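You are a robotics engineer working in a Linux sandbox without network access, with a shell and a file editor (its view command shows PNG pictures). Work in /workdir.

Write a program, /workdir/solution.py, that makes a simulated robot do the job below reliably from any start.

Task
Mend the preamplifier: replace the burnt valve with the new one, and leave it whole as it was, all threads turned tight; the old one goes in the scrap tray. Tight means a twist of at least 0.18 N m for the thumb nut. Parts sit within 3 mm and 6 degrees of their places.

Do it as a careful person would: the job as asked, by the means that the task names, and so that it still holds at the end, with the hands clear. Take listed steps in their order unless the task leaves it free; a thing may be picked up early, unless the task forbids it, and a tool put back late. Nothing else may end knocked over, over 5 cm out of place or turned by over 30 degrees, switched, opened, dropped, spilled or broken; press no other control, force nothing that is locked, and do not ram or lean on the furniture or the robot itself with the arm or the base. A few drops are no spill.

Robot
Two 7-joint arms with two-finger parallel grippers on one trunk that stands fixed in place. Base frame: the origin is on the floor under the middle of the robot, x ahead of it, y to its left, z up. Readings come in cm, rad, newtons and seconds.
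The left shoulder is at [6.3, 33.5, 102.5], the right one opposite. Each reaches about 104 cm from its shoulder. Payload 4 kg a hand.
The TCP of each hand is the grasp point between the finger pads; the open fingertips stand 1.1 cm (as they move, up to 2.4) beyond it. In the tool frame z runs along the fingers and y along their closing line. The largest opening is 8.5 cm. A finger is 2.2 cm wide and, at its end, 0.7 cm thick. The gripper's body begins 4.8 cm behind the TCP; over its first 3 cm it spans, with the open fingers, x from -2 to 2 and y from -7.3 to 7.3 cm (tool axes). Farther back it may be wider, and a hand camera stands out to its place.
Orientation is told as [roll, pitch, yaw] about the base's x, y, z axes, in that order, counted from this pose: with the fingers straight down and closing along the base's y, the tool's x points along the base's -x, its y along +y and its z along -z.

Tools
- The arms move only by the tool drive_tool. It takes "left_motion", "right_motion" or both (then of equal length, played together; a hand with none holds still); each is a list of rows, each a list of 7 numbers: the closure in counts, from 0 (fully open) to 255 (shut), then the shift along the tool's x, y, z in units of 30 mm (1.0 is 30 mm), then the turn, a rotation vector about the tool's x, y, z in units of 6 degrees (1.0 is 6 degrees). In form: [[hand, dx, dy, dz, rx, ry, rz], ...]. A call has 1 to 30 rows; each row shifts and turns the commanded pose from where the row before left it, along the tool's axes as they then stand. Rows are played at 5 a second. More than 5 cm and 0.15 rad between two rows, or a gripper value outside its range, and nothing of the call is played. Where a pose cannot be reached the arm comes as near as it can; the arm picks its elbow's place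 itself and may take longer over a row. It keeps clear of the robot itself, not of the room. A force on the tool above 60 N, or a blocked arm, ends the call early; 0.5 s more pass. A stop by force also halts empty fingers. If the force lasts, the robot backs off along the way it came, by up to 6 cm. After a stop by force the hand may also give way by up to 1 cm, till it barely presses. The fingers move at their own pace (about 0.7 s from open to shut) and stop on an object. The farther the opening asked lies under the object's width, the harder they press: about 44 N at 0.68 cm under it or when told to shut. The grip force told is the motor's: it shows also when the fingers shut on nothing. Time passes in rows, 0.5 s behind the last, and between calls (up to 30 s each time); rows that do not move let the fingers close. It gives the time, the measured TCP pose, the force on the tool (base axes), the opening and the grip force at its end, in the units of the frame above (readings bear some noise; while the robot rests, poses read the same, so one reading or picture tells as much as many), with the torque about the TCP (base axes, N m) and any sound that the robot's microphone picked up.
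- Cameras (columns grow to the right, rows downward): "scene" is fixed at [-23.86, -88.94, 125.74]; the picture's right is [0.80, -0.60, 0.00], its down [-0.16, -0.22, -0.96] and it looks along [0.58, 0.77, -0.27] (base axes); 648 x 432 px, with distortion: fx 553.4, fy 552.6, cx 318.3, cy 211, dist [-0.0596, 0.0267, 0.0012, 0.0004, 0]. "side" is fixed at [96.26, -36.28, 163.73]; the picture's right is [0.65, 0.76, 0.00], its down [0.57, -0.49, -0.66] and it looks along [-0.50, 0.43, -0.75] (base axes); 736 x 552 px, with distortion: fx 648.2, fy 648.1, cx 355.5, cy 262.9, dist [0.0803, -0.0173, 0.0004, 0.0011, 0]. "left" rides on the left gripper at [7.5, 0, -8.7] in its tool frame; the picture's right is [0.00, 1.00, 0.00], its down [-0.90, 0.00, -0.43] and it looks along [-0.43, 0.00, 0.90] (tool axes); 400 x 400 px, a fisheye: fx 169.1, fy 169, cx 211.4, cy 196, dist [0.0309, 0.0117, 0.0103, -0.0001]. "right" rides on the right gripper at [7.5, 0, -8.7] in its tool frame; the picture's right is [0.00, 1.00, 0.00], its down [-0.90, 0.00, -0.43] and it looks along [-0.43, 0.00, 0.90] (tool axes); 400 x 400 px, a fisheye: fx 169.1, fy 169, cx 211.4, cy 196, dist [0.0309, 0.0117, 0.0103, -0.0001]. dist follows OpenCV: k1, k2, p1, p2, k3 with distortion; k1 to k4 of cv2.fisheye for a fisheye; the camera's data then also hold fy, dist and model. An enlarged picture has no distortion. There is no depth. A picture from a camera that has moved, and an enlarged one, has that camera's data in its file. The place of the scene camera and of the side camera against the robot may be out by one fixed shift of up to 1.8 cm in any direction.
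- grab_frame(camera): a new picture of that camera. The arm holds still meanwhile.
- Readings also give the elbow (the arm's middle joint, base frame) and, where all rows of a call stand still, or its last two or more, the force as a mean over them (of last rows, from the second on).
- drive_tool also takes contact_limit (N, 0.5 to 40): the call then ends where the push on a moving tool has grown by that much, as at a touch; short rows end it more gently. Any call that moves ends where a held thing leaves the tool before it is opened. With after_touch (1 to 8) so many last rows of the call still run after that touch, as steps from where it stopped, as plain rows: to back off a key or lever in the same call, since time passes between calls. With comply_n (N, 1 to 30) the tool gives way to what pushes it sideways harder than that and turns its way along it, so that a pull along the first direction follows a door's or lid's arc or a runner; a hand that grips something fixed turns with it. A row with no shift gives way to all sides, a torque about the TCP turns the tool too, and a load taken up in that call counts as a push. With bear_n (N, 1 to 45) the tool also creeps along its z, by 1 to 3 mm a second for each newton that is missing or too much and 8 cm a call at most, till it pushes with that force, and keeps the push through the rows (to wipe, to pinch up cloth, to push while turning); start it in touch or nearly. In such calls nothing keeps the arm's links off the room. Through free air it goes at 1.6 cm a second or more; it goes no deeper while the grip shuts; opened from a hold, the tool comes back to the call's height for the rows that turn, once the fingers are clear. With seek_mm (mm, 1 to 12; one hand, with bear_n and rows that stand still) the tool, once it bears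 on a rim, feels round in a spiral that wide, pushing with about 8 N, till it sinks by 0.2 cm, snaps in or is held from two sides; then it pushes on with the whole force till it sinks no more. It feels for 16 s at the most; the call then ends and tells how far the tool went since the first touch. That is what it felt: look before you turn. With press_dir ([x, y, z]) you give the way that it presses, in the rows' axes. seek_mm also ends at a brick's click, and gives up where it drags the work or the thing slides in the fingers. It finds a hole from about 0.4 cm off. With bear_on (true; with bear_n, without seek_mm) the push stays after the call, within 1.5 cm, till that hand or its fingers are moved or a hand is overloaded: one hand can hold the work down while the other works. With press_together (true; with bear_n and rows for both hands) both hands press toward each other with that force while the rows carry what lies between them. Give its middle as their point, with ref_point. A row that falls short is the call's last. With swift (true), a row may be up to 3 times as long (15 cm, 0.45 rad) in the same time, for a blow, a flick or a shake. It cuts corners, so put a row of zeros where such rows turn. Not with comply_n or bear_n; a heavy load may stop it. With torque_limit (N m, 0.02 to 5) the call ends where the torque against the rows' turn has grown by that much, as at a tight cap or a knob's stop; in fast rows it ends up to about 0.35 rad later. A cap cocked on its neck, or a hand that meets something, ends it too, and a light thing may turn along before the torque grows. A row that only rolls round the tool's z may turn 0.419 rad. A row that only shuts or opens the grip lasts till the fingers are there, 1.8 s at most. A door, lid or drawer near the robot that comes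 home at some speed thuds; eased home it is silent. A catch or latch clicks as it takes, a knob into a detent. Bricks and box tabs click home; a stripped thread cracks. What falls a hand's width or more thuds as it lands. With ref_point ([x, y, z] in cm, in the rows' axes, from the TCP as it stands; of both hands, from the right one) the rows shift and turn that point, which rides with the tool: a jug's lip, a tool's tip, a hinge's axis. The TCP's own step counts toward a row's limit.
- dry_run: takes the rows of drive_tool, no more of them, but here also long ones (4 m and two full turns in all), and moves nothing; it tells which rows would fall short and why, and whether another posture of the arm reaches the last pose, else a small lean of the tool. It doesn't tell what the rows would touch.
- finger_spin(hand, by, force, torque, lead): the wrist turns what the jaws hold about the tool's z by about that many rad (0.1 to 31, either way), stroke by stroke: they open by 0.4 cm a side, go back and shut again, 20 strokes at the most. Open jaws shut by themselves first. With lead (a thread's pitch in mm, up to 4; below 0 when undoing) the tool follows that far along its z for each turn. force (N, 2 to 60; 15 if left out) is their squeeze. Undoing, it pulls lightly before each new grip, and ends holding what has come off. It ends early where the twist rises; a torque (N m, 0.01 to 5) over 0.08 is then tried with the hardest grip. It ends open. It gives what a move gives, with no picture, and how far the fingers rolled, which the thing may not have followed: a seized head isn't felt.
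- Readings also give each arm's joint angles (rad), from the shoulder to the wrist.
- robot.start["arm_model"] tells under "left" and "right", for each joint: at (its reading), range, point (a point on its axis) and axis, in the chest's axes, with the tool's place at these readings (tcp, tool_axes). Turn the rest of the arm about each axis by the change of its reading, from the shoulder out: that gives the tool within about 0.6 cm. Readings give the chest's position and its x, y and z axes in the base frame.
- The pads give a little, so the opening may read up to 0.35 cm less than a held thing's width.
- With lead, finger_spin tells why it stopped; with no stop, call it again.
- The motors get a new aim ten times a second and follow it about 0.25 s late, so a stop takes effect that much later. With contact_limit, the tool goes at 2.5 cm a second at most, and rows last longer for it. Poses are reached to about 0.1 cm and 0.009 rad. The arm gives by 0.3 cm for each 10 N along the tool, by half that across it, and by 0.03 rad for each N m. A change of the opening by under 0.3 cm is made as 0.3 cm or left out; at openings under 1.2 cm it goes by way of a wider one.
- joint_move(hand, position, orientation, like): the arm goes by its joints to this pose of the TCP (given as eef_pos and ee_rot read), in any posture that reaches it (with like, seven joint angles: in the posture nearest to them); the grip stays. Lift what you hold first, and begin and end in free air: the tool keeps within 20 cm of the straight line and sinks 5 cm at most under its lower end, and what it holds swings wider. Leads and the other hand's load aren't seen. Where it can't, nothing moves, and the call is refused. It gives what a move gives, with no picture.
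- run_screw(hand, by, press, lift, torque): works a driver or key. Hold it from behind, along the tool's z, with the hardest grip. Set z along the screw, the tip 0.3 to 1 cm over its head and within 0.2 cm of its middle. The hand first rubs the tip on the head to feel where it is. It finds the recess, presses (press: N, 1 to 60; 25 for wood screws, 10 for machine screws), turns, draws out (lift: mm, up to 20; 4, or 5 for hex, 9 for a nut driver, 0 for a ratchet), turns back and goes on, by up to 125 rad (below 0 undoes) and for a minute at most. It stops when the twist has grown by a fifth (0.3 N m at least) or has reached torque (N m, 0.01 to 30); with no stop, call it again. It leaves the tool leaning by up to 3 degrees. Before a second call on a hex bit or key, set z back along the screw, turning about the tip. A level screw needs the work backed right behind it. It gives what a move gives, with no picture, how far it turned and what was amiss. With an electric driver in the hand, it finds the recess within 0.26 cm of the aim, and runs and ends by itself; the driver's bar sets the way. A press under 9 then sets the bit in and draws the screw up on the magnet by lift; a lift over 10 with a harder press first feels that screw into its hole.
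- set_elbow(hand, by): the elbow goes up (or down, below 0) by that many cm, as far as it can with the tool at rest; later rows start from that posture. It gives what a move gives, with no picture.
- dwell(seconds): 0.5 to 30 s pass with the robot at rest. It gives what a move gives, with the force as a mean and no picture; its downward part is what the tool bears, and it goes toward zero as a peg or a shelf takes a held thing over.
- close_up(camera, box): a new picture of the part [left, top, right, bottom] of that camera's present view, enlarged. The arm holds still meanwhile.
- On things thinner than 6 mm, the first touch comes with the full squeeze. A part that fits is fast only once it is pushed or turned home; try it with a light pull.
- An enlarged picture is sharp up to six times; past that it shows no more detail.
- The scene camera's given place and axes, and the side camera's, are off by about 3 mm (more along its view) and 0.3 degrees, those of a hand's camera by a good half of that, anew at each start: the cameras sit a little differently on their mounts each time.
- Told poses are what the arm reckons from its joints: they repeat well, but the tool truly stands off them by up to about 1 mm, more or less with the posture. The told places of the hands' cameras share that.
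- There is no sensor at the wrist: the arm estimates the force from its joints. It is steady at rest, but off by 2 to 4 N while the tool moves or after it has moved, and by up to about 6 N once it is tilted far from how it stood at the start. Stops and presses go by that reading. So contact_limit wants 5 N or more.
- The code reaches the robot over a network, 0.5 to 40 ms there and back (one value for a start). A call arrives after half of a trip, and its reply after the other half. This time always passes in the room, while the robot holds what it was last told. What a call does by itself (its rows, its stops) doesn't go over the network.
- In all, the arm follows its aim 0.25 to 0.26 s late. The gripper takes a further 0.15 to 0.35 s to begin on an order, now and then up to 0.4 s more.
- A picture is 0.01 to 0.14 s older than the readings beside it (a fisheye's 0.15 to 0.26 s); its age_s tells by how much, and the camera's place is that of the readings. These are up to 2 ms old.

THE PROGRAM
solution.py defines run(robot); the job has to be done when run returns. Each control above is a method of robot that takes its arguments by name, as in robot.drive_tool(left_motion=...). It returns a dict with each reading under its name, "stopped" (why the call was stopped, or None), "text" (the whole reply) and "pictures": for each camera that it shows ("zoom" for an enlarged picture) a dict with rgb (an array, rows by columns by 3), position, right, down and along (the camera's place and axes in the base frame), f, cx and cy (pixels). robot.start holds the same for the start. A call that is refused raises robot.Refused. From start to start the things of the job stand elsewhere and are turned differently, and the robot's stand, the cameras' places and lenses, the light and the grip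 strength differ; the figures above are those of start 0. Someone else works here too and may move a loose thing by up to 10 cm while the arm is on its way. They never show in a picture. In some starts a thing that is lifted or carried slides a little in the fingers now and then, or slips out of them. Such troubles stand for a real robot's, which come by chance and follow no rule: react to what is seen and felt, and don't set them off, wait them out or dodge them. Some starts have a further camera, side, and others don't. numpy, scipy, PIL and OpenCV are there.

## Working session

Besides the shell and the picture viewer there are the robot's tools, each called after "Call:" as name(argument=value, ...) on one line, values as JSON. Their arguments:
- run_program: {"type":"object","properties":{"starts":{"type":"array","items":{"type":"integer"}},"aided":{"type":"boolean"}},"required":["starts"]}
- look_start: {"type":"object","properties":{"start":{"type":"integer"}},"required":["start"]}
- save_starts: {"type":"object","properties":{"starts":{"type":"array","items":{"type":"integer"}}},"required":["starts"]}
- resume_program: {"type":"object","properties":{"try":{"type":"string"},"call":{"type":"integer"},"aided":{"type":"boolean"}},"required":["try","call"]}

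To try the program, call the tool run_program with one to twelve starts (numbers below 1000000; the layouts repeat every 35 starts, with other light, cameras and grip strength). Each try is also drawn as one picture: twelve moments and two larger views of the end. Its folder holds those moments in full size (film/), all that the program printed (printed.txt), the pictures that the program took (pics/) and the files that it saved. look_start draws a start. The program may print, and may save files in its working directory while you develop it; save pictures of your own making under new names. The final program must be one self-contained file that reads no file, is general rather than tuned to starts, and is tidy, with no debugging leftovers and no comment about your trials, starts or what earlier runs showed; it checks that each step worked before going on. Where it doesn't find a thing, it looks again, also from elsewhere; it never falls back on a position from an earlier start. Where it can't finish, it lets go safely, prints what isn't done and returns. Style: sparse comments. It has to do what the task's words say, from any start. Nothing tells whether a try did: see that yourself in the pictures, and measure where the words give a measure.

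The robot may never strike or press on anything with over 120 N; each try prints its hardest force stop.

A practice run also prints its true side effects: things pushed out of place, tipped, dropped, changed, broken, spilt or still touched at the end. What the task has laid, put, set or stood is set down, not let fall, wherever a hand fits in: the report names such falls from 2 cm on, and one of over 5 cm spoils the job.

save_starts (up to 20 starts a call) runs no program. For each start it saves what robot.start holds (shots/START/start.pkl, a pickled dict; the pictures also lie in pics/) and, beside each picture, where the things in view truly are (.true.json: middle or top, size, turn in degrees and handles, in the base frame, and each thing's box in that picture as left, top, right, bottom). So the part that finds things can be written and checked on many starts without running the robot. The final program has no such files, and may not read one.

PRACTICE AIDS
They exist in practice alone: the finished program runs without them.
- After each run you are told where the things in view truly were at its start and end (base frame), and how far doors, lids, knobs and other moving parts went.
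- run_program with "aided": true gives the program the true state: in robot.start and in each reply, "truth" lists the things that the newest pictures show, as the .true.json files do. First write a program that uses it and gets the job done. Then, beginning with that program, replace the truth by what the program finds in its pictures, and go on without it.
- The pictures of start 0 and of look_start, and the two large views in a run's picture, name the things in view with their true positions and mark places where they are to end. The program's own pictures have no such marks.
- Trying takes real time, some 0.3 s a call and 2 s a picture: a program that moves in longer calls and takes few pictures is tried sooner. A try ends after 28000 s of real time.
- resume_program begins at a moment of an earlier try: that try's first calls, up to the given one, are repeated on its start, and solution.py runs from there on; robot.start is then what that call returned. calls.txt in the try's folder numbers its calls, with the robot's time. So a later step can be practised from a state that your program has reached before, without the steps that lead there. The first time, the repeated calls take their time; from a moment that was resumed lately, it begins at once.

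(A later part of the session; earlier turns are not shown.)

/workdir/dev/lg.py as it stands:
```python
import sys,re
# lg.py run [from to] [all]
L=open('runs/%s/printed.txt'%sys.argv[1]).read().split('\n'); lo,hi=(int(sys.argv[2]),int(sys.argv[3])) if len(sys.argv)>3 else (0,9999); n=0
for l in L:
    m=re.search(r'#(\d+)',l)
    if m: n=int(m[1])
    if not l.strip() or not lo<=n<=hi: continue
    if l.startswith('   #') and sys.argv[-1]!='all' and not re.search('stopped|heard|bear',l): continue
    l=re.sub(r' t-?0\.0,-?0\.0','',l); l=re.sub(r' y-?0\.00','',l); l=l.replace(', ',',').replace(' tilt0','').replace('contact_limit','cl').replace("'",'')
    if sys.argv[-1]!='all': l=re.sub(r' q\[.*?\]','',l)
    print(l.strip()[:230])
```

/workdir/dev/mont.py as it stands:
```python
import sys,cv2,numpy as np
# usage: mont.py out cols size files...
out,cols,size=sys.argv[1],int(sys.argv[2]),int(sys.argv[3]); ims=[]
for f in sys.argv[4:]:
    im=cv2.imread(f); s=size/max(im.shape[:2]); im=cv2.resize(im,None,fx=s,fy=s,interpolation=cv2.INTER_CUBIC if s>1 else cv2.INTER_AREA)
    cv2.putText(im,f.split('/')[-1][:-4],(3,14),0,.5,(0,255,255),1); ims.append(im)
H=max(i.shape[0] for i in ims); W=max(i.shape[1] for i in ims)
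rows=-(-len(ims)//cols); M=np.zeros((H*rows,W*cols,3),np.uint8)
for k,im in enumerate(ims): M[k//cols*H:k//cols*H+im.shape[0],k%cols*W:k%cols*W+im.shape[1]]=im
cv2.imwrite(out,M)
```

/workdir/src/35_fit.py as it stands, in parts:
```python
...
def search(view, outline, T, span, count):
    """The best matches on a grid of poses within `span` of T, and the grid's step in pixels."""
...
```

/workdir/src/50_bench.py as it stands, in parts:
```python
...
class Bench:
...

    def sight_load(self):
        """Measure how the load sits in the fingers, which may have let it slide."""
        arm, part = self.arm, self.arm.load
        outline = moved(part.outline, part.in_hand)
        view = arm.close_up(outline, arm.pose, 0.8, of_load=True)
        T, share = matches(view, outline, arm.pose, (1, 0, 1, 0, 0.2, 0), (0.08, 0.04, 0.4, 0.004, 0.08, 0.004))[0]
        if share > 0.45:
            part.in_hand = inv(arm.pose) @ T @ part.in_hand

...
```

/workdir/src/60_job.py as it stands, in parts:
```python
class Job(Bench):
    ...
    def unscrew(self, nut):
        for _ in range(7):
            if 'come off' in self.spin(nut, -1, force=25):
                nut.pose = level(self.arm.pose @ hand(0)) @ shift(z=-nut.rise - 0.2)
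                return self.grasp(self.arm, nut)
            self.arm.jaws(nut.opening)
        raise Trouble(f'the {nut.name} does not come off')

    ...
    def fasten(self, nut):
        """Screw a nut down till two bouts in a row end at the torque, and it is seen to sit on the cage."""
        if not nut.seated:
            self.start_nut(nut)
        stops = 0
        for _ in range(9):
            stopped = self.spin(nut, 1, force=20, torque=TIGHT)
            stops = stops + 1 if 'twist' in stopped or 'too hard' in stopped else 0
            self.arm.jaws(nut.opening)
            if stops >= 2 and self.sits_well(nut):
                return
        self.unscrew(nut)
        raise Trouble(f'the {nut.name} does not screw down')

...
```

```bash
cd /workdir
cat > dev/ev.py <<'E'
import sys,re,glob,os
# ev.py BATCH : events worth a look
for d in sorted(glob.glob('runs/%s*'%sys.argv[1])):
    f=d+'/log.txt' if os.path.exists(d+'/log.txt') else d+'/printed.txt'
    print('==',d); n=0; spins=[]
    for l in open(f):
        m=re.search(r'#(\d+)',l)
        if m: n=int(m[1])
        l=re.sub(r' t-?0\.0,-?0\.0| y-?0\.00| q\[.*?\]| tilt0','',l.strip()).replace(', ',',')
        if ' finge ' in l:
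            spins.append(re.search(r'rolled=(\S+)',l)[1][:5]+('T' if 'twist' in l else 'H' if 'too hard' in l else 'O' if 'come off' in l else '?' if 'stopped' in l else '')); continue
        s=re.search(r'share \[([\d.]+)',l); show=False
        if s and float(s[1])<0.62 and 'hunt:' not in l: show=True
        if l.startswith('LOC') and 'False' in l: show=True
        if 'sight_load' in l:
            m=re.search(r'moved \[(.*?)\](?: y\S+)?(?: t(\S+),)?',l); v=[abs(float(x)) for x in m[1].split(',')]
            show|=max(v)>0.3 or abs(float(m[2] or 0))>3
        if re.search('Trouble|Not done|Error|seek|Traceback',l) or ('heard' in l and not re.search('heard=(pop|snap)$',l)) or ('stopped' in l and 'as much as was asked' not in l) or ('stopped' in l and "8.0}" in l): show=True
        if show: print('  ',n,l[:190])
    print('   spins',' '.join(spins))
E
python dev/ev.py 020
```

```text
== runs/020_start0
   spins -13.9 -13.9 -11.7 -4.55O -13.4 -13.4 -13.4O 14.83 14.83 8.762T 0.192T 14.83 14.66 9.285T 0.035T
== runs/020_start12
   19 fit #19 calibrate:_c [61.92,2.05,91.2] y-90.66 share [0.23,0.18,0.17] moved [0.66,0.42,0.0] | thumb nut err[0.42,-0.95,-0.2]
   184 fit #184 sight_load [68.53,-36.25,94.73] y-30.56 t0.7,-0.7 share [0.52,0.52,0.45] moved [-0.0,0.02,-0.01] t-1.0,0.0 | thumb nut err[0.03,-0.05,-0.17] tilt1
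   188 fit #188 sight_load [68.54,-36.3,80.07] y-30.56 t0.1,-0.1 share [0.43,0.43,0.43] moved [0.0,0.01,-0.0] t-0.1,0.0 | thumb nut err[0.04,0.0,-0.13] tilt1
   320 fit #320 sight:scrap_valve [59.47,-32.66,79.98] y-90.60 share [0.57,0.57,0.46] moved [0.02,0.07,0.02] y0.12 | scrap tray err[0.07,-0.26,0.08]
   632 fit #632 sight:locate [69.74,-37.38,78.49] y-0.51 share [0.11,0.09,0.08] moved [0.98,-1.02,-0.07] | thumb nut err[0.34,-7.98,-0.01]
   638 LOC #638 right nut False [69.45,-29.55,78.56] y-0.51 by [0.71,6.83,0.0] thumb nut err[0.05,-0.15,0.06]
   659 fit #659 sight_load [61.43,-13.36,94.64] y-30.42 t-0.8,0.1 share [0.47,0.42,0.37] moved [0.0,0.02,0.06] t0.5,0.0 | thumb nut err[0.03,-0.06,-0.06] tilt1
   spins -13.6 -13.4 -13.4O -13.9 -13.9 -13.9O 14.48 14.48 9.32T 0.035T 15.35 14.31 8.936T 0.192T
== runs/020_start18
   42 fit #42 calibrate:_c [68.42,23.33,91.57] y-91.03 share [0.0] moved [-0.0,-0.0,0.0] | thumb nut err[0.02,0.03,0.17]
   57 fit #57 calibrate:_c [68.42,23.33,91.57] y-91.03 share [0.0] moved [-0.0,-0.0,0.0] | thumb nut err[0.02,0.03,0.17]
   233 fit #233 sight_load [64.28,39.33,101.38] y-90.83 t-0.0,-1.0 share [0.82,0.82,0.82] moved [-0.01,0.0,0.68] y0.01 t-1.0,-0.0 | valve cage err[-0.02,-0.07,0.08]
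   469 fit #469 sight_load [68.27,15.07,101.53] y-90.96 t-0.0,-0.1 share [0.83,0.75,0.61] moved [-0.01,0.01,0.52] y0.03 | valve cage err[-0.03,0.07,0.03]
   spins -13.9 -13.9 -10.8O -13.4 -13.4 -13.4O 14.13 14.13 10.31T 0.035T 14.31 14.31 9.879T 0.96T
== runs/020_start25
   97 fit #97 sight_load [26.57,66.42,80.02] y16.08 t-0.5,-0.3 share [0.57,0.57,0.57] moved [0.0,0.01,0.04] t0.8,0.0 | thumb nut err[-0.03,0.02,0.02] tilt1
   spins -15.8 -15.8 -8.55O -14.3 -14.3 -11.1O 15.01 15.01 8.29T 0.942T 15.35 15.35 7.505T 0.367T
== runs/020_start3
   18 fit #18 calibrate:_c [60.92,-39.8,91.62] y-134.33 share [0.39,0.32,0.32] moved [0.51,-0.04,0.02] | thumb nut err[-0.48,-0.5,0.22]
   91 fit #91 sight_load [69.83,-31.96,94.68] y-74.52 t-0.2,-0.2 share [0.6,0.57,0.57] moved [0.01,0.01,0.03] t0.2,0.0 | thumb nut err[-0.07,0.04,-0.12] tilt1
   95 fit #95 sight_load [69.86,-31.98,80.05] y-74.57 t-0.1,-0.2 share [0.57,0.57,0.57] moved [0.0,0.03,0.02] t-0.5,0.0 | thumb nut err[-0.14,0.12,-0.15] tilt1
   164 fit #164 sight_load [39.26,-72.62,94.61] y-74.23 t-0.1,-0.7 share [0.5,0.5,0.49] moved [0.01,0.01,0.08] t-0.4,0.0 | thumb nut err[-0.04,0.08,-0.19]
   168 fit #168 sight_load [39.14,-72.62,79.94] y-74.24 t0.6,-1.0 share [0.52,0.45,0.37] moved [-0.0,0.01,0.02] t-0.7,0.0 | thumb nut err[-0.06,0.18,-0.16] tilt1
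   478 fit #478 sight_load [61.25,-39.28,94.75] y-44.31 t1.2,-1.1 share [0.48,0.4,0.33] moved [-0.0,-0.0,-0.12] t-1.5,-0.0 | thumb nut err[-0.05,0.02,0.05]
   489 fit #489 sight_load [61.14,-39.28,93.67] y-44.29 t0.4,-1.0 share [0.48,0.45,0.43] moved [-0.01,0.01,-0.0] t-1.0,0.0 | thumb nut err[-0.06,0.02,0.07] tilt2
   spins -13.9 -13.9 -10.8O -14.4 -14.4 -10.2O 15.18 14.66 8.587T 0.035T 15.88 14.83 7.662T 2.496T
== runs/020_start32
   47 fit #47 calibrate:_c [40.48,2.87,91.58] y-90.66 share [0.35,0.35,0.34] moved [-0.13,0.26,-0.02] | thumb nut err[0.18,0.07,0.18]
   118 fit #118 sight_load [47.68,-19.89,94.57] y-0.67 t0.8,0.0 share [0.47,0.46,0.39] moved [0.01,0.0,0.05] t-1.0,0.0 | thumb nut err[-0.12,0.01,-0.13]
   122 fit #122 sight_load [47.66,-20.0,79.93] y-0.21 t-0.1,-0.2 share [0.43,0.41,0.33] moved [0.0,-0.01,0.03] | thumb nut err[-0.04,-0.0,-0.17] tilt1
   225 fit #225 sight_load [41.63,30.55,95.01] y59.28 t0.2,-0.1 share [0.73,0.7,0.31] moved [-0.02,0.02,-0.34] t-0.3,0.0 | thumb nut err[-0.07,-0.15,-0.09]
   697 #697 l drive n10 {'bear_n': 8,'seek_mm': 4} p[40.18,2.83,93.11] w2.40 F[0.4,0.8,3.5] stopped=stopped in row 10 (left hand): it sank and bears again,or is held from two sides; the commanded p
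   spins -13.9 -13.9 -13.9O -13.9 -13.9 -11.7 -8.69 -4.55O 14.48 13.96 9.931T 0.384T 15.35 15.35 8.203T 0.768T
```

View /workdir/runs/020_start32/film.png

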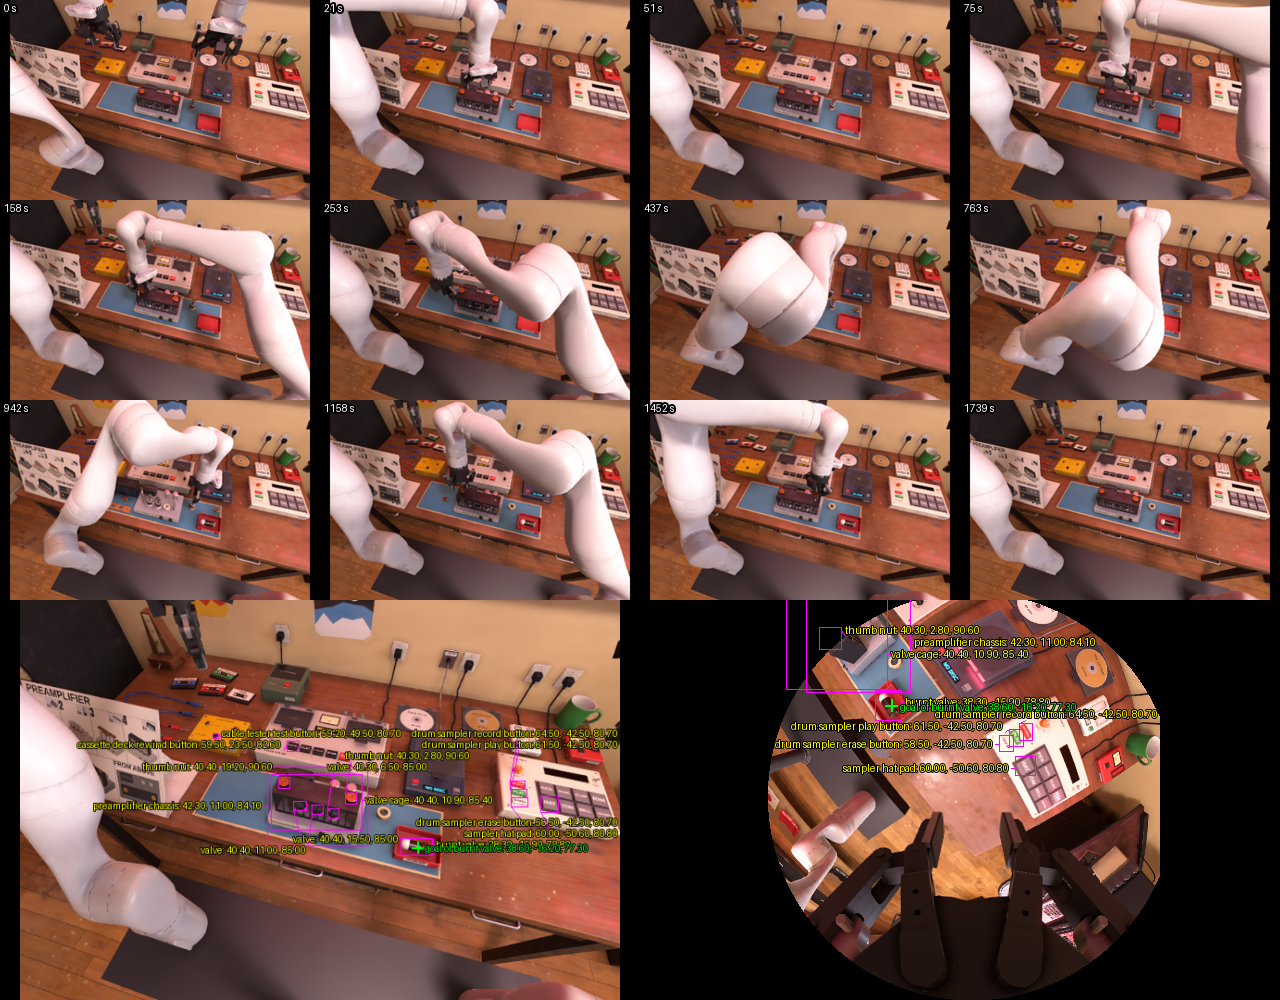

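```bash
cd /workdir && python dev/lg.py 020_start32 655 705 all | grep -v "drive n1  " | cut -c1-170; python dev/mont.py v/m.png 4 400 runs/020_start12/fit_{0019,0188,0659}.jpg runs/020_start3/fit_{0018,0489}.jpg runs/020_start32/fit_{0047,0122}.jpg runs/020_start12/fit_0320.jpg $(ls runs/020_start32/fit_06{7,8,9}*.jpg | head -8)
```

```text
#655 l drive n3  p[41.43,30.69,95.25] w4.44 F[-1.6,1.5,1.1] q[0.0,0.2,-0.1,1.9,0.0,1.0,0.5]
#656 l drive n27 {cl: 8.0} p[41.41,30.66,82.02] w4.44 F[-0.8,0.3,2.6] q[0.0,0.5,-0.0,2.1,0.0,0.5,0.4]
fit #659 sight:locate [41.48,30.63,78.56] y-30.40 share [0.85,0.85,0.29] moved [0.07,0.04,0.11] | thumb nut err[-0.02,-0.07,0.06]
LOC #659 right nut True [41.42,30.67,78.46] y-30.40 by [0.04,0.12,0.0] thumb nut err[-0.08,-0.03,-0.04]
#660 l drive n5 {cl: 8.0} p[41.43,30.67,79.6] w4.44 F[0.1,0.7,2.3] q[0.0,0.5,-0.0,2.1,0.0,0.5,0.4]
#665 l drive n8  p[41.45,30.67,82.64] w2.40 F[-1.3,1.3,-0.5] q[0.0,0.5,-0.0,2.1,0.0,0.6,0.4]
#666 l drive n7  p[41.31,30.7,95.69] w2.40 F[0.3,-0.4,0.1] q[0.0,0.2,-0.1,1.9,0.0,1.0,0.5]
#668 l drive n14  p[40.62,2.88,95.72] w2.40 F[-0.4,1.4,0.9] q[0.6,0.4,-0.2,1.6,0.1,1.1,-0.3]
fit #671 sight_load [40.5,2.89,94.73] y-30.40 t1.5,-0.9 share [0.83,0.82,0.82] moved [-0.0,-0.0,-0.0] t-1.8,-0.0 | thumb nut err[-0.1,-0.01,-0.07]
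#672 l drive n3  p[35.59,5.89,95.66] w2.40 F[-0.4,-0.3,1.1] q[0.6,0.3,-0.2,1.8,0.1,1.0,-0.3]
fit #675 fit_amplifier [40.39,10.91,76.86] y-90.64 share [0.9,0.9,0.16] moved [0.21,-0.17,0.0] y-0.24 | inA [0.09,-0.01,-0.04] y-0.64
fit #676 sight_target [40.21,2.75,91.26] y-90.64 share [0.97,0.7,0.56] moved [-0.04,-0.08,0.0] | inA [8.25,-0.19,14.36] y-0.64
#677 l drive n3  p[40.2,2.72,95.7] w2.40 F[0.8,1.8,0.0] q[0.6,0.4,-0.2,1.6,0.1,1.1,-0.3]
#678 l drive n2 {cl: 8.0} p[40.2,2.64,94.78] w2.40 F[0.0,0.7,1.0] q[0.6,0.4,-0.2,1.6,0.1,1.0,-0.3]
fit #681 sight_load [40.19,2.85,93.65] y-30.68 t0.5,-0.4 share [0.86,0.86,0.86] moved [-0.01,0.02,0.0] t-0.5,0.0 | thumb nut err[-0.11,0.05,-0.05] tilt2
#684 l drive n12 {cl: 6.0} p[40.29,2.69,93.98] w2.40 F[-1.2,0.6,2.9] q[0.6,0.4,-0.2,1.7,0.1,1.0,-0.3] stopped=stopped in row 6 (left hand): the force on the tool changed 
#685 l drive n8 {cl: 6.0} p[40.29,2.7,93.98] w2.40 F[-1.5,0.9,2.6] q[0.6,0.4,-0.2,1.7,0.1,1.0,-0.3] stopped=stopped in row 3 (left hand): the force on the tool changed by
#687 l drive n1 {cl: 8.0} p[40.24,2.71,94.72] w2.40 F[0.6,0.5,-0.3] q[0.6,0.4,-0.2,1.7,0.1,1.0,-0.3]
fit #690 sight_load [40.24,2.8,93.59] y-30.68 t-0.2,-0.0 share [0.84,0.84,0.84] moved [-0.0,0.0,0.02] t0.1,-0.0 | thumb nut err[-0.16,0.0,-0.11] tilt2
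#695 l drive n12 {cl: 6.0} p[40.28,2.74,94.01] w2.40 F[-0.1,1.0,3.0] q[0.6,0.4,-0.2,1.7,0.1,1.0,-0.3] stopped=stopped in row 7 (left hand): the force on the tool changed 
#696 l drive n8 {cl: 6.0} p[40.27,2.75,94.01] w2.40 F[-0.4,1.0,3.3] q[0.6,0.4,-0.2,1.7,0.1,1.0,-0.3] stopped=stopped in row 3 (left hand): the force on the tool changed b
#697 l drive n10 {bear_n: 8,seek_mm: 4} p[40.18,2.83,93.11] w2.40 F[0.4,0.8,3.5] q[0.6,0.4,-0.2,1.7,0.1,1.0,-0.3] stopped=stopped in row 10 (left hand): it sank and bears
#698 l drive n4 {cl: 6.0} p[40.18,2.83,93.11] w2.40 F[0.3,1.0,3.7] q[0.6,0.4,-0.2,1.7,0.1,1.0,-0.3] stopped=stopped in row 3 (left hand): the force on the tool changed by
#701 l drive n8  p[40.27,10.23,95.23] w4.40 F[0.3,0.0,1.2] q[0.3,0.4,-0.4,1.8,0.2,1.1,0.8]
fit #705 sight:locate [40.25,2.78,92.01] y-90.64 share [0.88,0.87,0.21] moved [-0.03,0.04,0.0] | thumb nut err[-0.05,-0.02,0.01]
```

View /workdir/v/m.png

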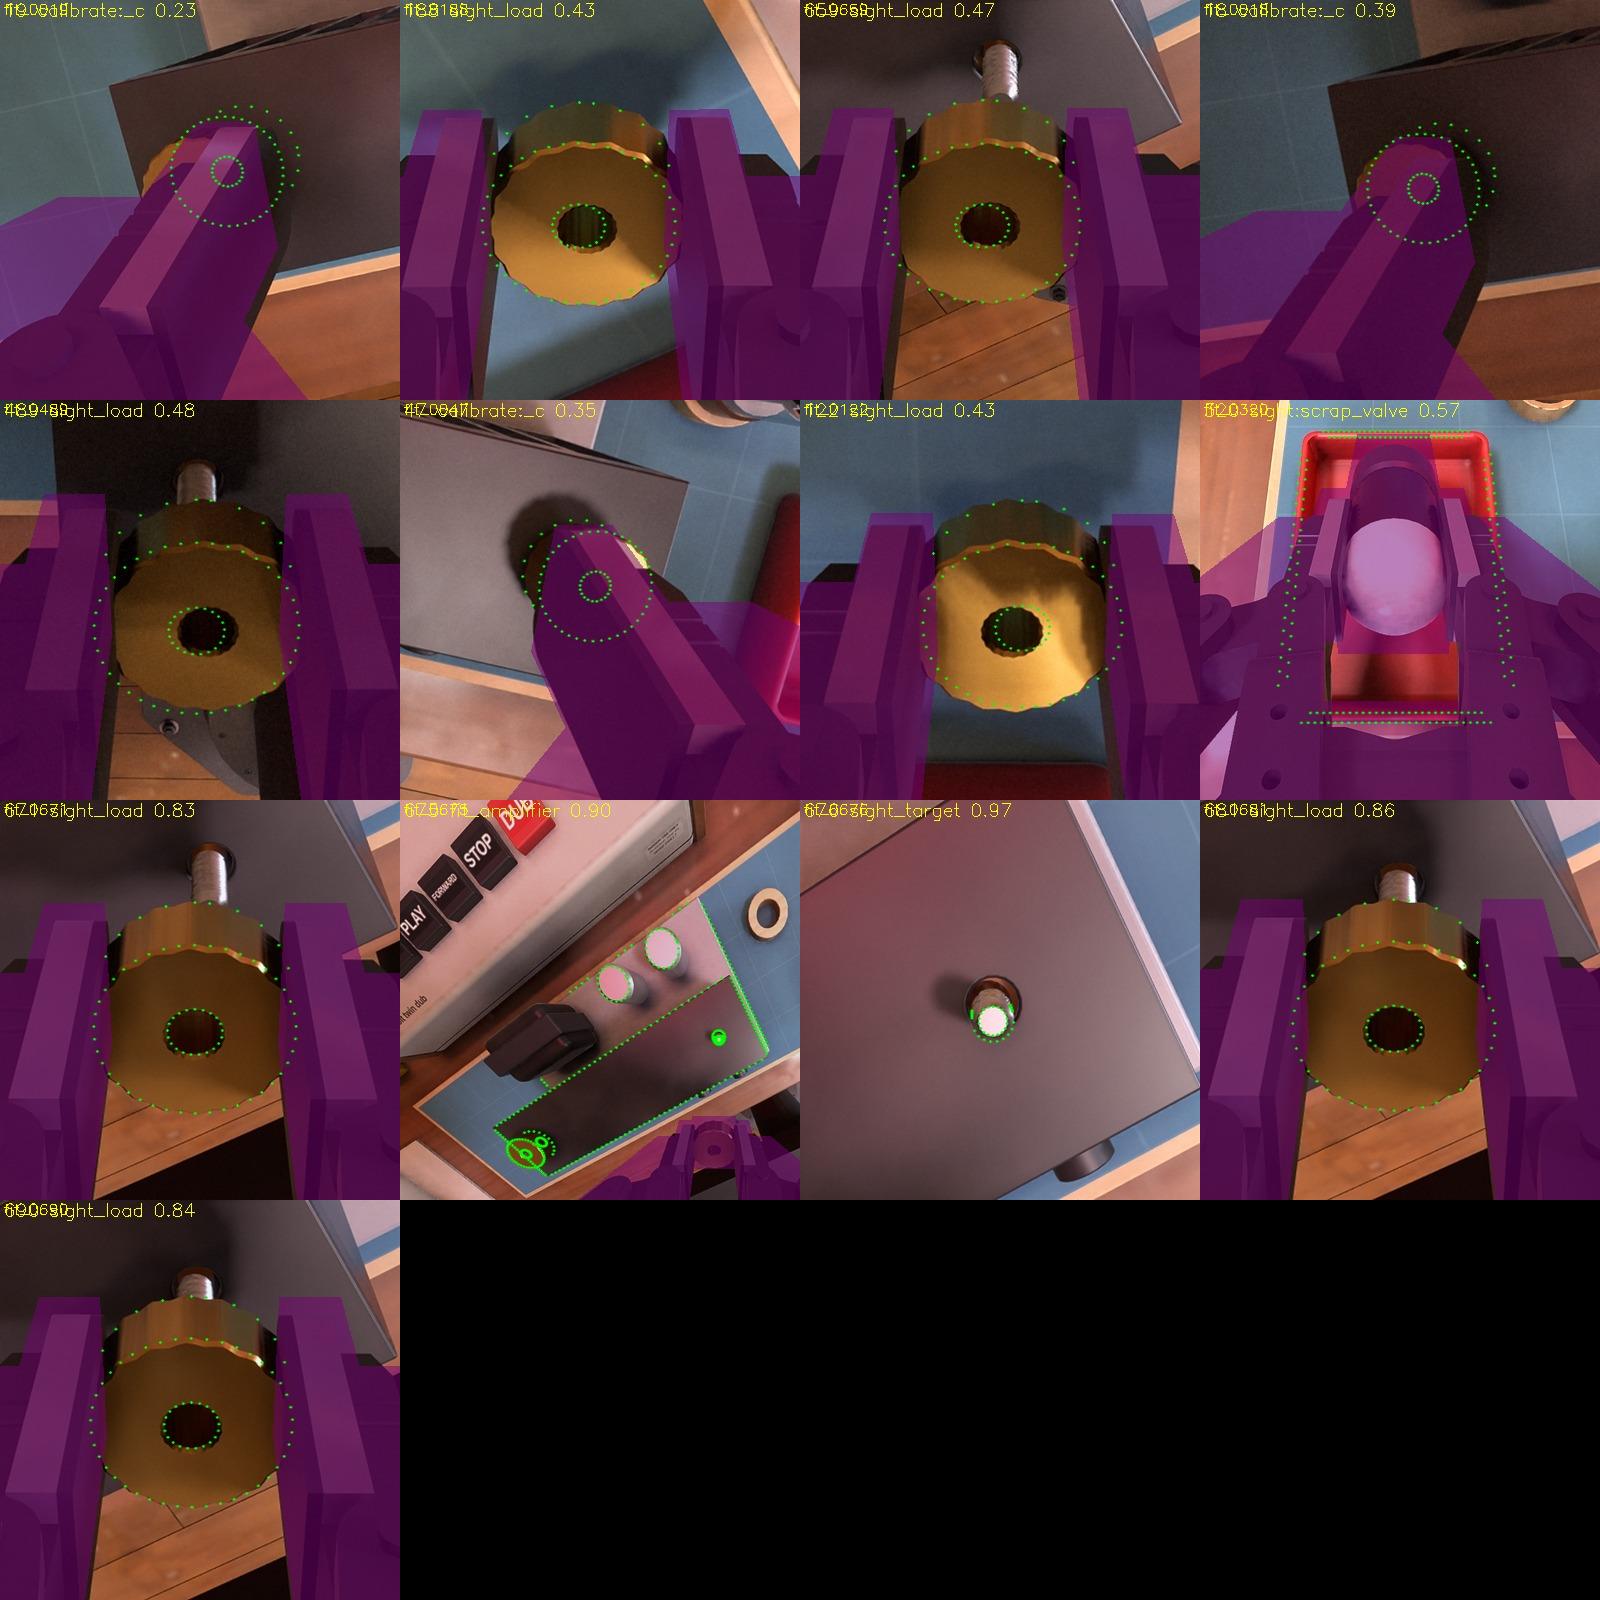

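```bash
cd /workdir && ls && cat build.sh && wc -l src/*.py dev/hook.py && cat src/10_base.py src/20_view.py src/30_shapes.py
```

```text
__pycache__
build.sh
dev
dev_list.py
dev_mont.py
pics
runs
shots
solution.py
src
src_v1
start0
v
#!/bin/bash
# build.sh            -> dev build;  build.sh final -> clean build;  build.sh RUN CALL -> dev build that replays a log
cd /workdir
if [ "$1" = final ]; then cat src/*.py > solution.py
else cat src/*.py dev/hook.py > solution.py
  [ -n "$2" ] && sed -i "s#^_REPLAY = None#_REPLAY = ('/workdir/runs/$1/log.pkl', $2)#" solution.py
  [ -n "$LIMIT" ] && sed -i "s#^_LIMIT = 9e99#_LIMIT = $(( $(date +%s) + 60 * $LIMIT ))#" solution.py
fi
python -m py_compile solution.py && wc -l solution.py
   87 src/10_base.py
   69 src/20_view.py
  103 src/30_shapes.py
   76 src/35_fit.py
  181 src/40_arm.py
   26 src/45_board.py
  301 src/50_bench.py
  324 src/60_job.py
   92 dev/hook.py
 1259 total
"""Replace the preamplifier's burnt valve. Lengths are in cm, angles in rad, poses are 4x4 matrices."""
import functools
import itertools

import cv2
import numpy as np
from scipy.ndimage import maximum_filter
from scipy.optimize import least_squares
from scipy.spatial.transform import Rotation

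# The amplifier's frame lies on the mat midway between the studs: x to the right, y away from the robot.
# A part's frame lies at the middle of its top.
STUD_X, SOCKET_X, BOARD_Y = 8.2, (-4.5, 0.0, 4.5), 1.9
DECK_TOP, SOCKET_TOP, VALVE_TOP, BAR_TOP, CAGE_TOP, STUD_TOP, NUT_TOP = 4.0, 5.3, 12.0, 12.5, 12.95, 14.4, 14.55
PITCH, THREAD, TIGHT = 0.1, 0.6, 0.5
UPPER_ARM, FOREARM, HAND_LENGTH, FULL_OPENING = 42.1, 31.45, 30.95, 8.53

CAMERA_AXES = ('right', 'down', 'along')
HEADINGS = np.radians(np.arange(0, 360, 30))
UP = np.array([0.0, 0.0, 1.0])
DOWN = np.diag([-1.0, 1.0, -1.0])


class Trouble(Exception):
    """A step did not work."""


def turn(vector):
    return cv2.Rodrigues(np.asarray(vector, float))[0]


def turn_of(R):
    return Rotation.from_matrix(R).as_rotvec()


def pose(p=(0, 0, 0), R=None):
    T = np.eye(4)
    T[:3, 3] = p
    if R is not None:
        T[:3, :3] = R
    return T


def shift(x=0.0, y=0.0, z=0.0):
    return pose((x, y, z))


def yawed(angle):
    return pose(R=turn(UP * angle))


def pitched(angle):
    return pose(R=turn((0, angle, 0)))


def yaw_of(T):
    return np.arctan2(T[1, 0] - T[0, 1], T[0, 0] + T[1, 1])


def apply(T, points):
    return np.asarray(points, float) @ T[:3, :3].T + T[:3, 3]


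def gap(A, B):
    """Distance and angle between two poses."""
    return np.linalg.norm(A[:3, 3] - B[:3, 3]), np.linalg.norm(turn_of(A[:3, :3].T @ B[:3, :3]))


def lifted(T, height):
    return shift(z=height) @ T


def level(T):
    return pose(T[:3, 3]) @ yawed(yaw_of(T))


def hand(heading, lean=0.0):
    """A downward tool with its camera toward `heading` and its wrist leaning the other way."""
    return yawed(heading) @ pose(R=np.diag([1.0, -1.0, -1.0])) @ pitched(lean)


def block(xs, ys, zs):
    return np.array(list(itertools.product(xs, ys, zs)), float)


inv = np.linalg.inv


class View:
    """A picture with its camera; `error` is the camera's shift and turn on its mount."""

    def __init__(self, picture, error=np.zeros(6), cover=()):
        self.picture, self.rgb, self.cover = picture, picture['rgb'], list(cover)
        axes = np.array([picture[k] for k in CAMERA_AXES], float)
        self.eye = picture['position'] + error[:3] @ axes
        self.axes = turn(error[3:]) @ axes
        self.tensors, self.clear = {}, None

    def project(self, points):
        pic = self.picture
        d = (points - self.eye) @ self.axes.T
        side = np.hypot(d[..., 0], d[..., 1]) + 1e-9
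        if pic.get('model') == 'fisheye':
            angle = np.arctan2(side, d[..., 2])
            radius = angle * np.polyval([*pic['dist'][::-1], 1], np.minimum(angle, 1.4) ** 2)
        else:
            radius = side / np.maximum(d[..., 2], 1e-3)
            if 'dist' in pic:
                radius = radius * np.polyval([*pic['dist'][1::-1], 1], np.minimum(radius, 1.5) ** 2)
        return d[..., :2] * (radius / side)[..., None] * (pic['f'], pic.get('fy', pic['f'])) + (pic['cx'], pic['cy'])

    @staticmethod
    def sample(image, pixels):
        return cv2.remap(image, pixels.astype(np.float32), None, cv2.INTER_LINEAR)

    def mask(self):
        """1 where the picture shows the room, 0 where the hand is in the way."""
        if self.clear is None:
            self.clear = np.ones(self.rgb.shape[:2], np.float32)
            for corners in self.cover:
                hull = cv2.convexHull(np.clip(self.project(corners), -2e4, 2e4).astype(np.int32))
                cv2.fillConvexPoly(self.clear, hull, 0)
        return self.clear

    def colours(self, points):
        """Colours at an (n, m, 3) array of points, and whether these are in sight."""
        pixels = self.project(points)
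        return self.sample(self.rgb.astype(np.float32), pixels), self.sample(self.mask(), pixels) > 0.9

    def edge_strength(self, pixels, along, blur):
        """Contrast of edges that run in the given directions at the given pixels."""
        if blur not in self.tensors:
            r, g, b = np.log(cv2.GaussianBlur(self.rgb.astype(np.float32), (0, 0), blur) + 20).transpose(2, 0, 1)
            channels = np.dstack([(r + g + b) / 3, 0.8 * (r - b), 0.8 * (r - g)])
            gx, gy = (cv2.Scharr(channels, -1, *d, scale=2.5 * blur / 32) for d in ((1, 0), (0, 1)))
            tensor = np.dstack([(gx * gx).sum(2), (gx * gy).sum(2), (gy * gy).sum(2)])
            self.tensors[blur] = tensor * self.mask()[..., None]
        xx, xy, yy = self.sample(self.tensors[blur], pixels).transpose(2, 0, 1)
        tx, ty = (along / (np.linalg.norm(along, axis=-1, keepdims=True) + 1e-9)).transpose(2, 0, 1)
        lengthwise = np.maximum(xx * tx * tx + 2 * xy * tx * ty + yy * ty * ty, 0)
        return np.maximum(np.sqrt(np.maximum(xx + yy - lengthwise, 0)) - np.sqrt(lengthwise), 0)


def blueness(rgb):
    r, g, b = np.moveaxis(rgb, -1, 0)
    return np.clip((np.minimum(g, b) - r) / (g + 15) / 0.08, 0, 1) * (b < 1.7 * g)


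def redness(rgb):
    r, g, b = np.moveaxis(rgb, -1, 0)
    return np.clip(((r - np.maximum(g, b)) / (r + 15) - 0.5) / 0.12, 0, 1) * (g < 1.3 * b + 5)


def plane(frame, xs, ys, z=0.0):
    return apply(frame, np.stack([*np.meshgrid(xs, ys), np.full((len(ys), len(xs)), z)], -1))



# An outline is an array of edge points, each with the edge's direction, as seen from `eye` in the thing's frame.
def ring(radius, z=0.0, x=0.0, y=0.0, facing=None):
    angles = np.linspace(0, 2 * np.pi, int(14 + 22 * radius), endpoint=False)
    out = np.column_stack([np.cos(angles), np.sin(angles), 0 * angles])
    edges = np.stack([(x, y, z) + radius * out, np.cross(UP, out)], 1)
    return edges if facing is None else edges[((facing - edges[:, 0]) * out).sum(1) > 0]


def line(a, b, spacing=0.5):
    a, b = np.array(a, float), np.array(b, float)
    length = np.linalg.norm(b - a)
    points = np.linspace(a, b, int(length / spacing) + 3)[1:-1]
    return np.stack([points, np.broadcast_to((b - a) / length, points.shape)], 1)


def rectangle(width, depth, z=0.0, y=0.0, spacing=0.5, corner=0.0):
    w, d, c = width / 2, depth / 2, corner
    return np.vstack([line((c - w, y + s * d, z), (w - c, y + s * d, z), spacing) for s in (-1, 1)]
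                     + [line((s * w, y + c - d, z), (s * w, y + d - c, z), spacing / 2) for s in (-1, 1)])


def flanks(eye, radius, low, high):
    """The two sides of an upright cylinder."""
    distance = np.hypot(*eye[:2])
    if distance < 1.5 * radius:
        return np.zeros((0, 2, 3))
    angles = np.arctan2(eye[1], eye[0]) + np.array([-1, 1]) * np.arccos(radius / distance)
    feet = radius * np.column_stack([np.cos(angles), np.sin(angles)])
    return np.vstack([line((*foot, low), (*foot, high), 0.2) for foot in feet])


def dome(eye, radius, z):
    """The skyline of the upper half of a ball."""
    sight = eye - z * UP
    distance = np.linalg.norm(sight)
    R = Rotation.align_vectors([sight], [UP])[0].as_matrix()
    edges = ring(radius * np.sqrt(1 - (radius / distance) ** 2), radius ** 2 / distance) @ R.T
    edges[:, 0] += z * UP
    return edges[edges[:, 0, 2] > z]


def nut_outline(eye):
    return np.vstack([ring(1.285, -0.03), ring(0.35, -0.04), ring(1.3, -1.1, facing=eye)[::2]])


def cage_outline(eye):
    return np.vstack([rectangle(21, 5.6), ring(0.4, x=-STUD_X), ring(0.4, x=STUD_X)])


def bar_outline(eye):
    return np.vstack([rectangle(19, 3.4)] + [ring(1.08, x=x)[::2] for x in SOCKET_X])


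def valve_outline(eye):
    return np.vstack([dome(eye, 1.41, -1.2), flanks(eye, 1.39, -5.1, -1.2)[::2],
                      ring(1.55, -5.12, facing=eye), ring(1.55, -6.47, facing=eye), flanks(eye, 1.55, -6.47, -5.12)])


def burnt_outline(eye):
    return np.vstack([valve_outline(eye), ring(1.4, -1.96, facing=eye)])


def socket_outline(eye):
    return np.vstack([ring(radius) for radius in (1.68, 1.04, 0.68, 0.46)])


def stud_outline(eye):
    return np.vstack([ring(0.2), ring(0.3, -0.1, facing=-eye), flanks(eye, 0.3, -1.3, -0.1)])


def tray_outline(eye):
    return np.vstack([rectangle(11.5, 8.5, corner=0.7), rectangle(10.9, 7.9, corner=0.7)])


def chassis_outline(eye):
    return np.vstack([rectangle(23.9, 14.9, DECK_TOP, 2.47, 0.8, 0.3)] + [ring(1.18, 9.0, x, 6.9)[::2] for x in (3.0, 7.5)])


def moved(outline, T):
    """The outline of a thing that stands at T."""
    def placed(eye):
        edges = outline(apply(inv(T), eye)) @ T[:3, :3].T
        edges[:, 0] += T[:3, 3]
        return edges
    return placed


def joined(*outlines):
    return lambda eye: np.vstack([outline(eye) for outline in outlines])


def behind(outline, boxes):
    """What is left of an outline behind boxes, each given by its lowest and highest corner."""
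    def visible(eye):
        edges = outline(eye)
        for corners in boxes:
            crossings = (np.array(corners)[:, None] - eye) / (edges[:, 0] - eye + 1e-9)
            enter, leave = crossings.min(0).max(1), crossings.max(0).min(1)
            edges = edges[enter > np.minimum(leave, 0.97)]
        return edges
    return visible
```

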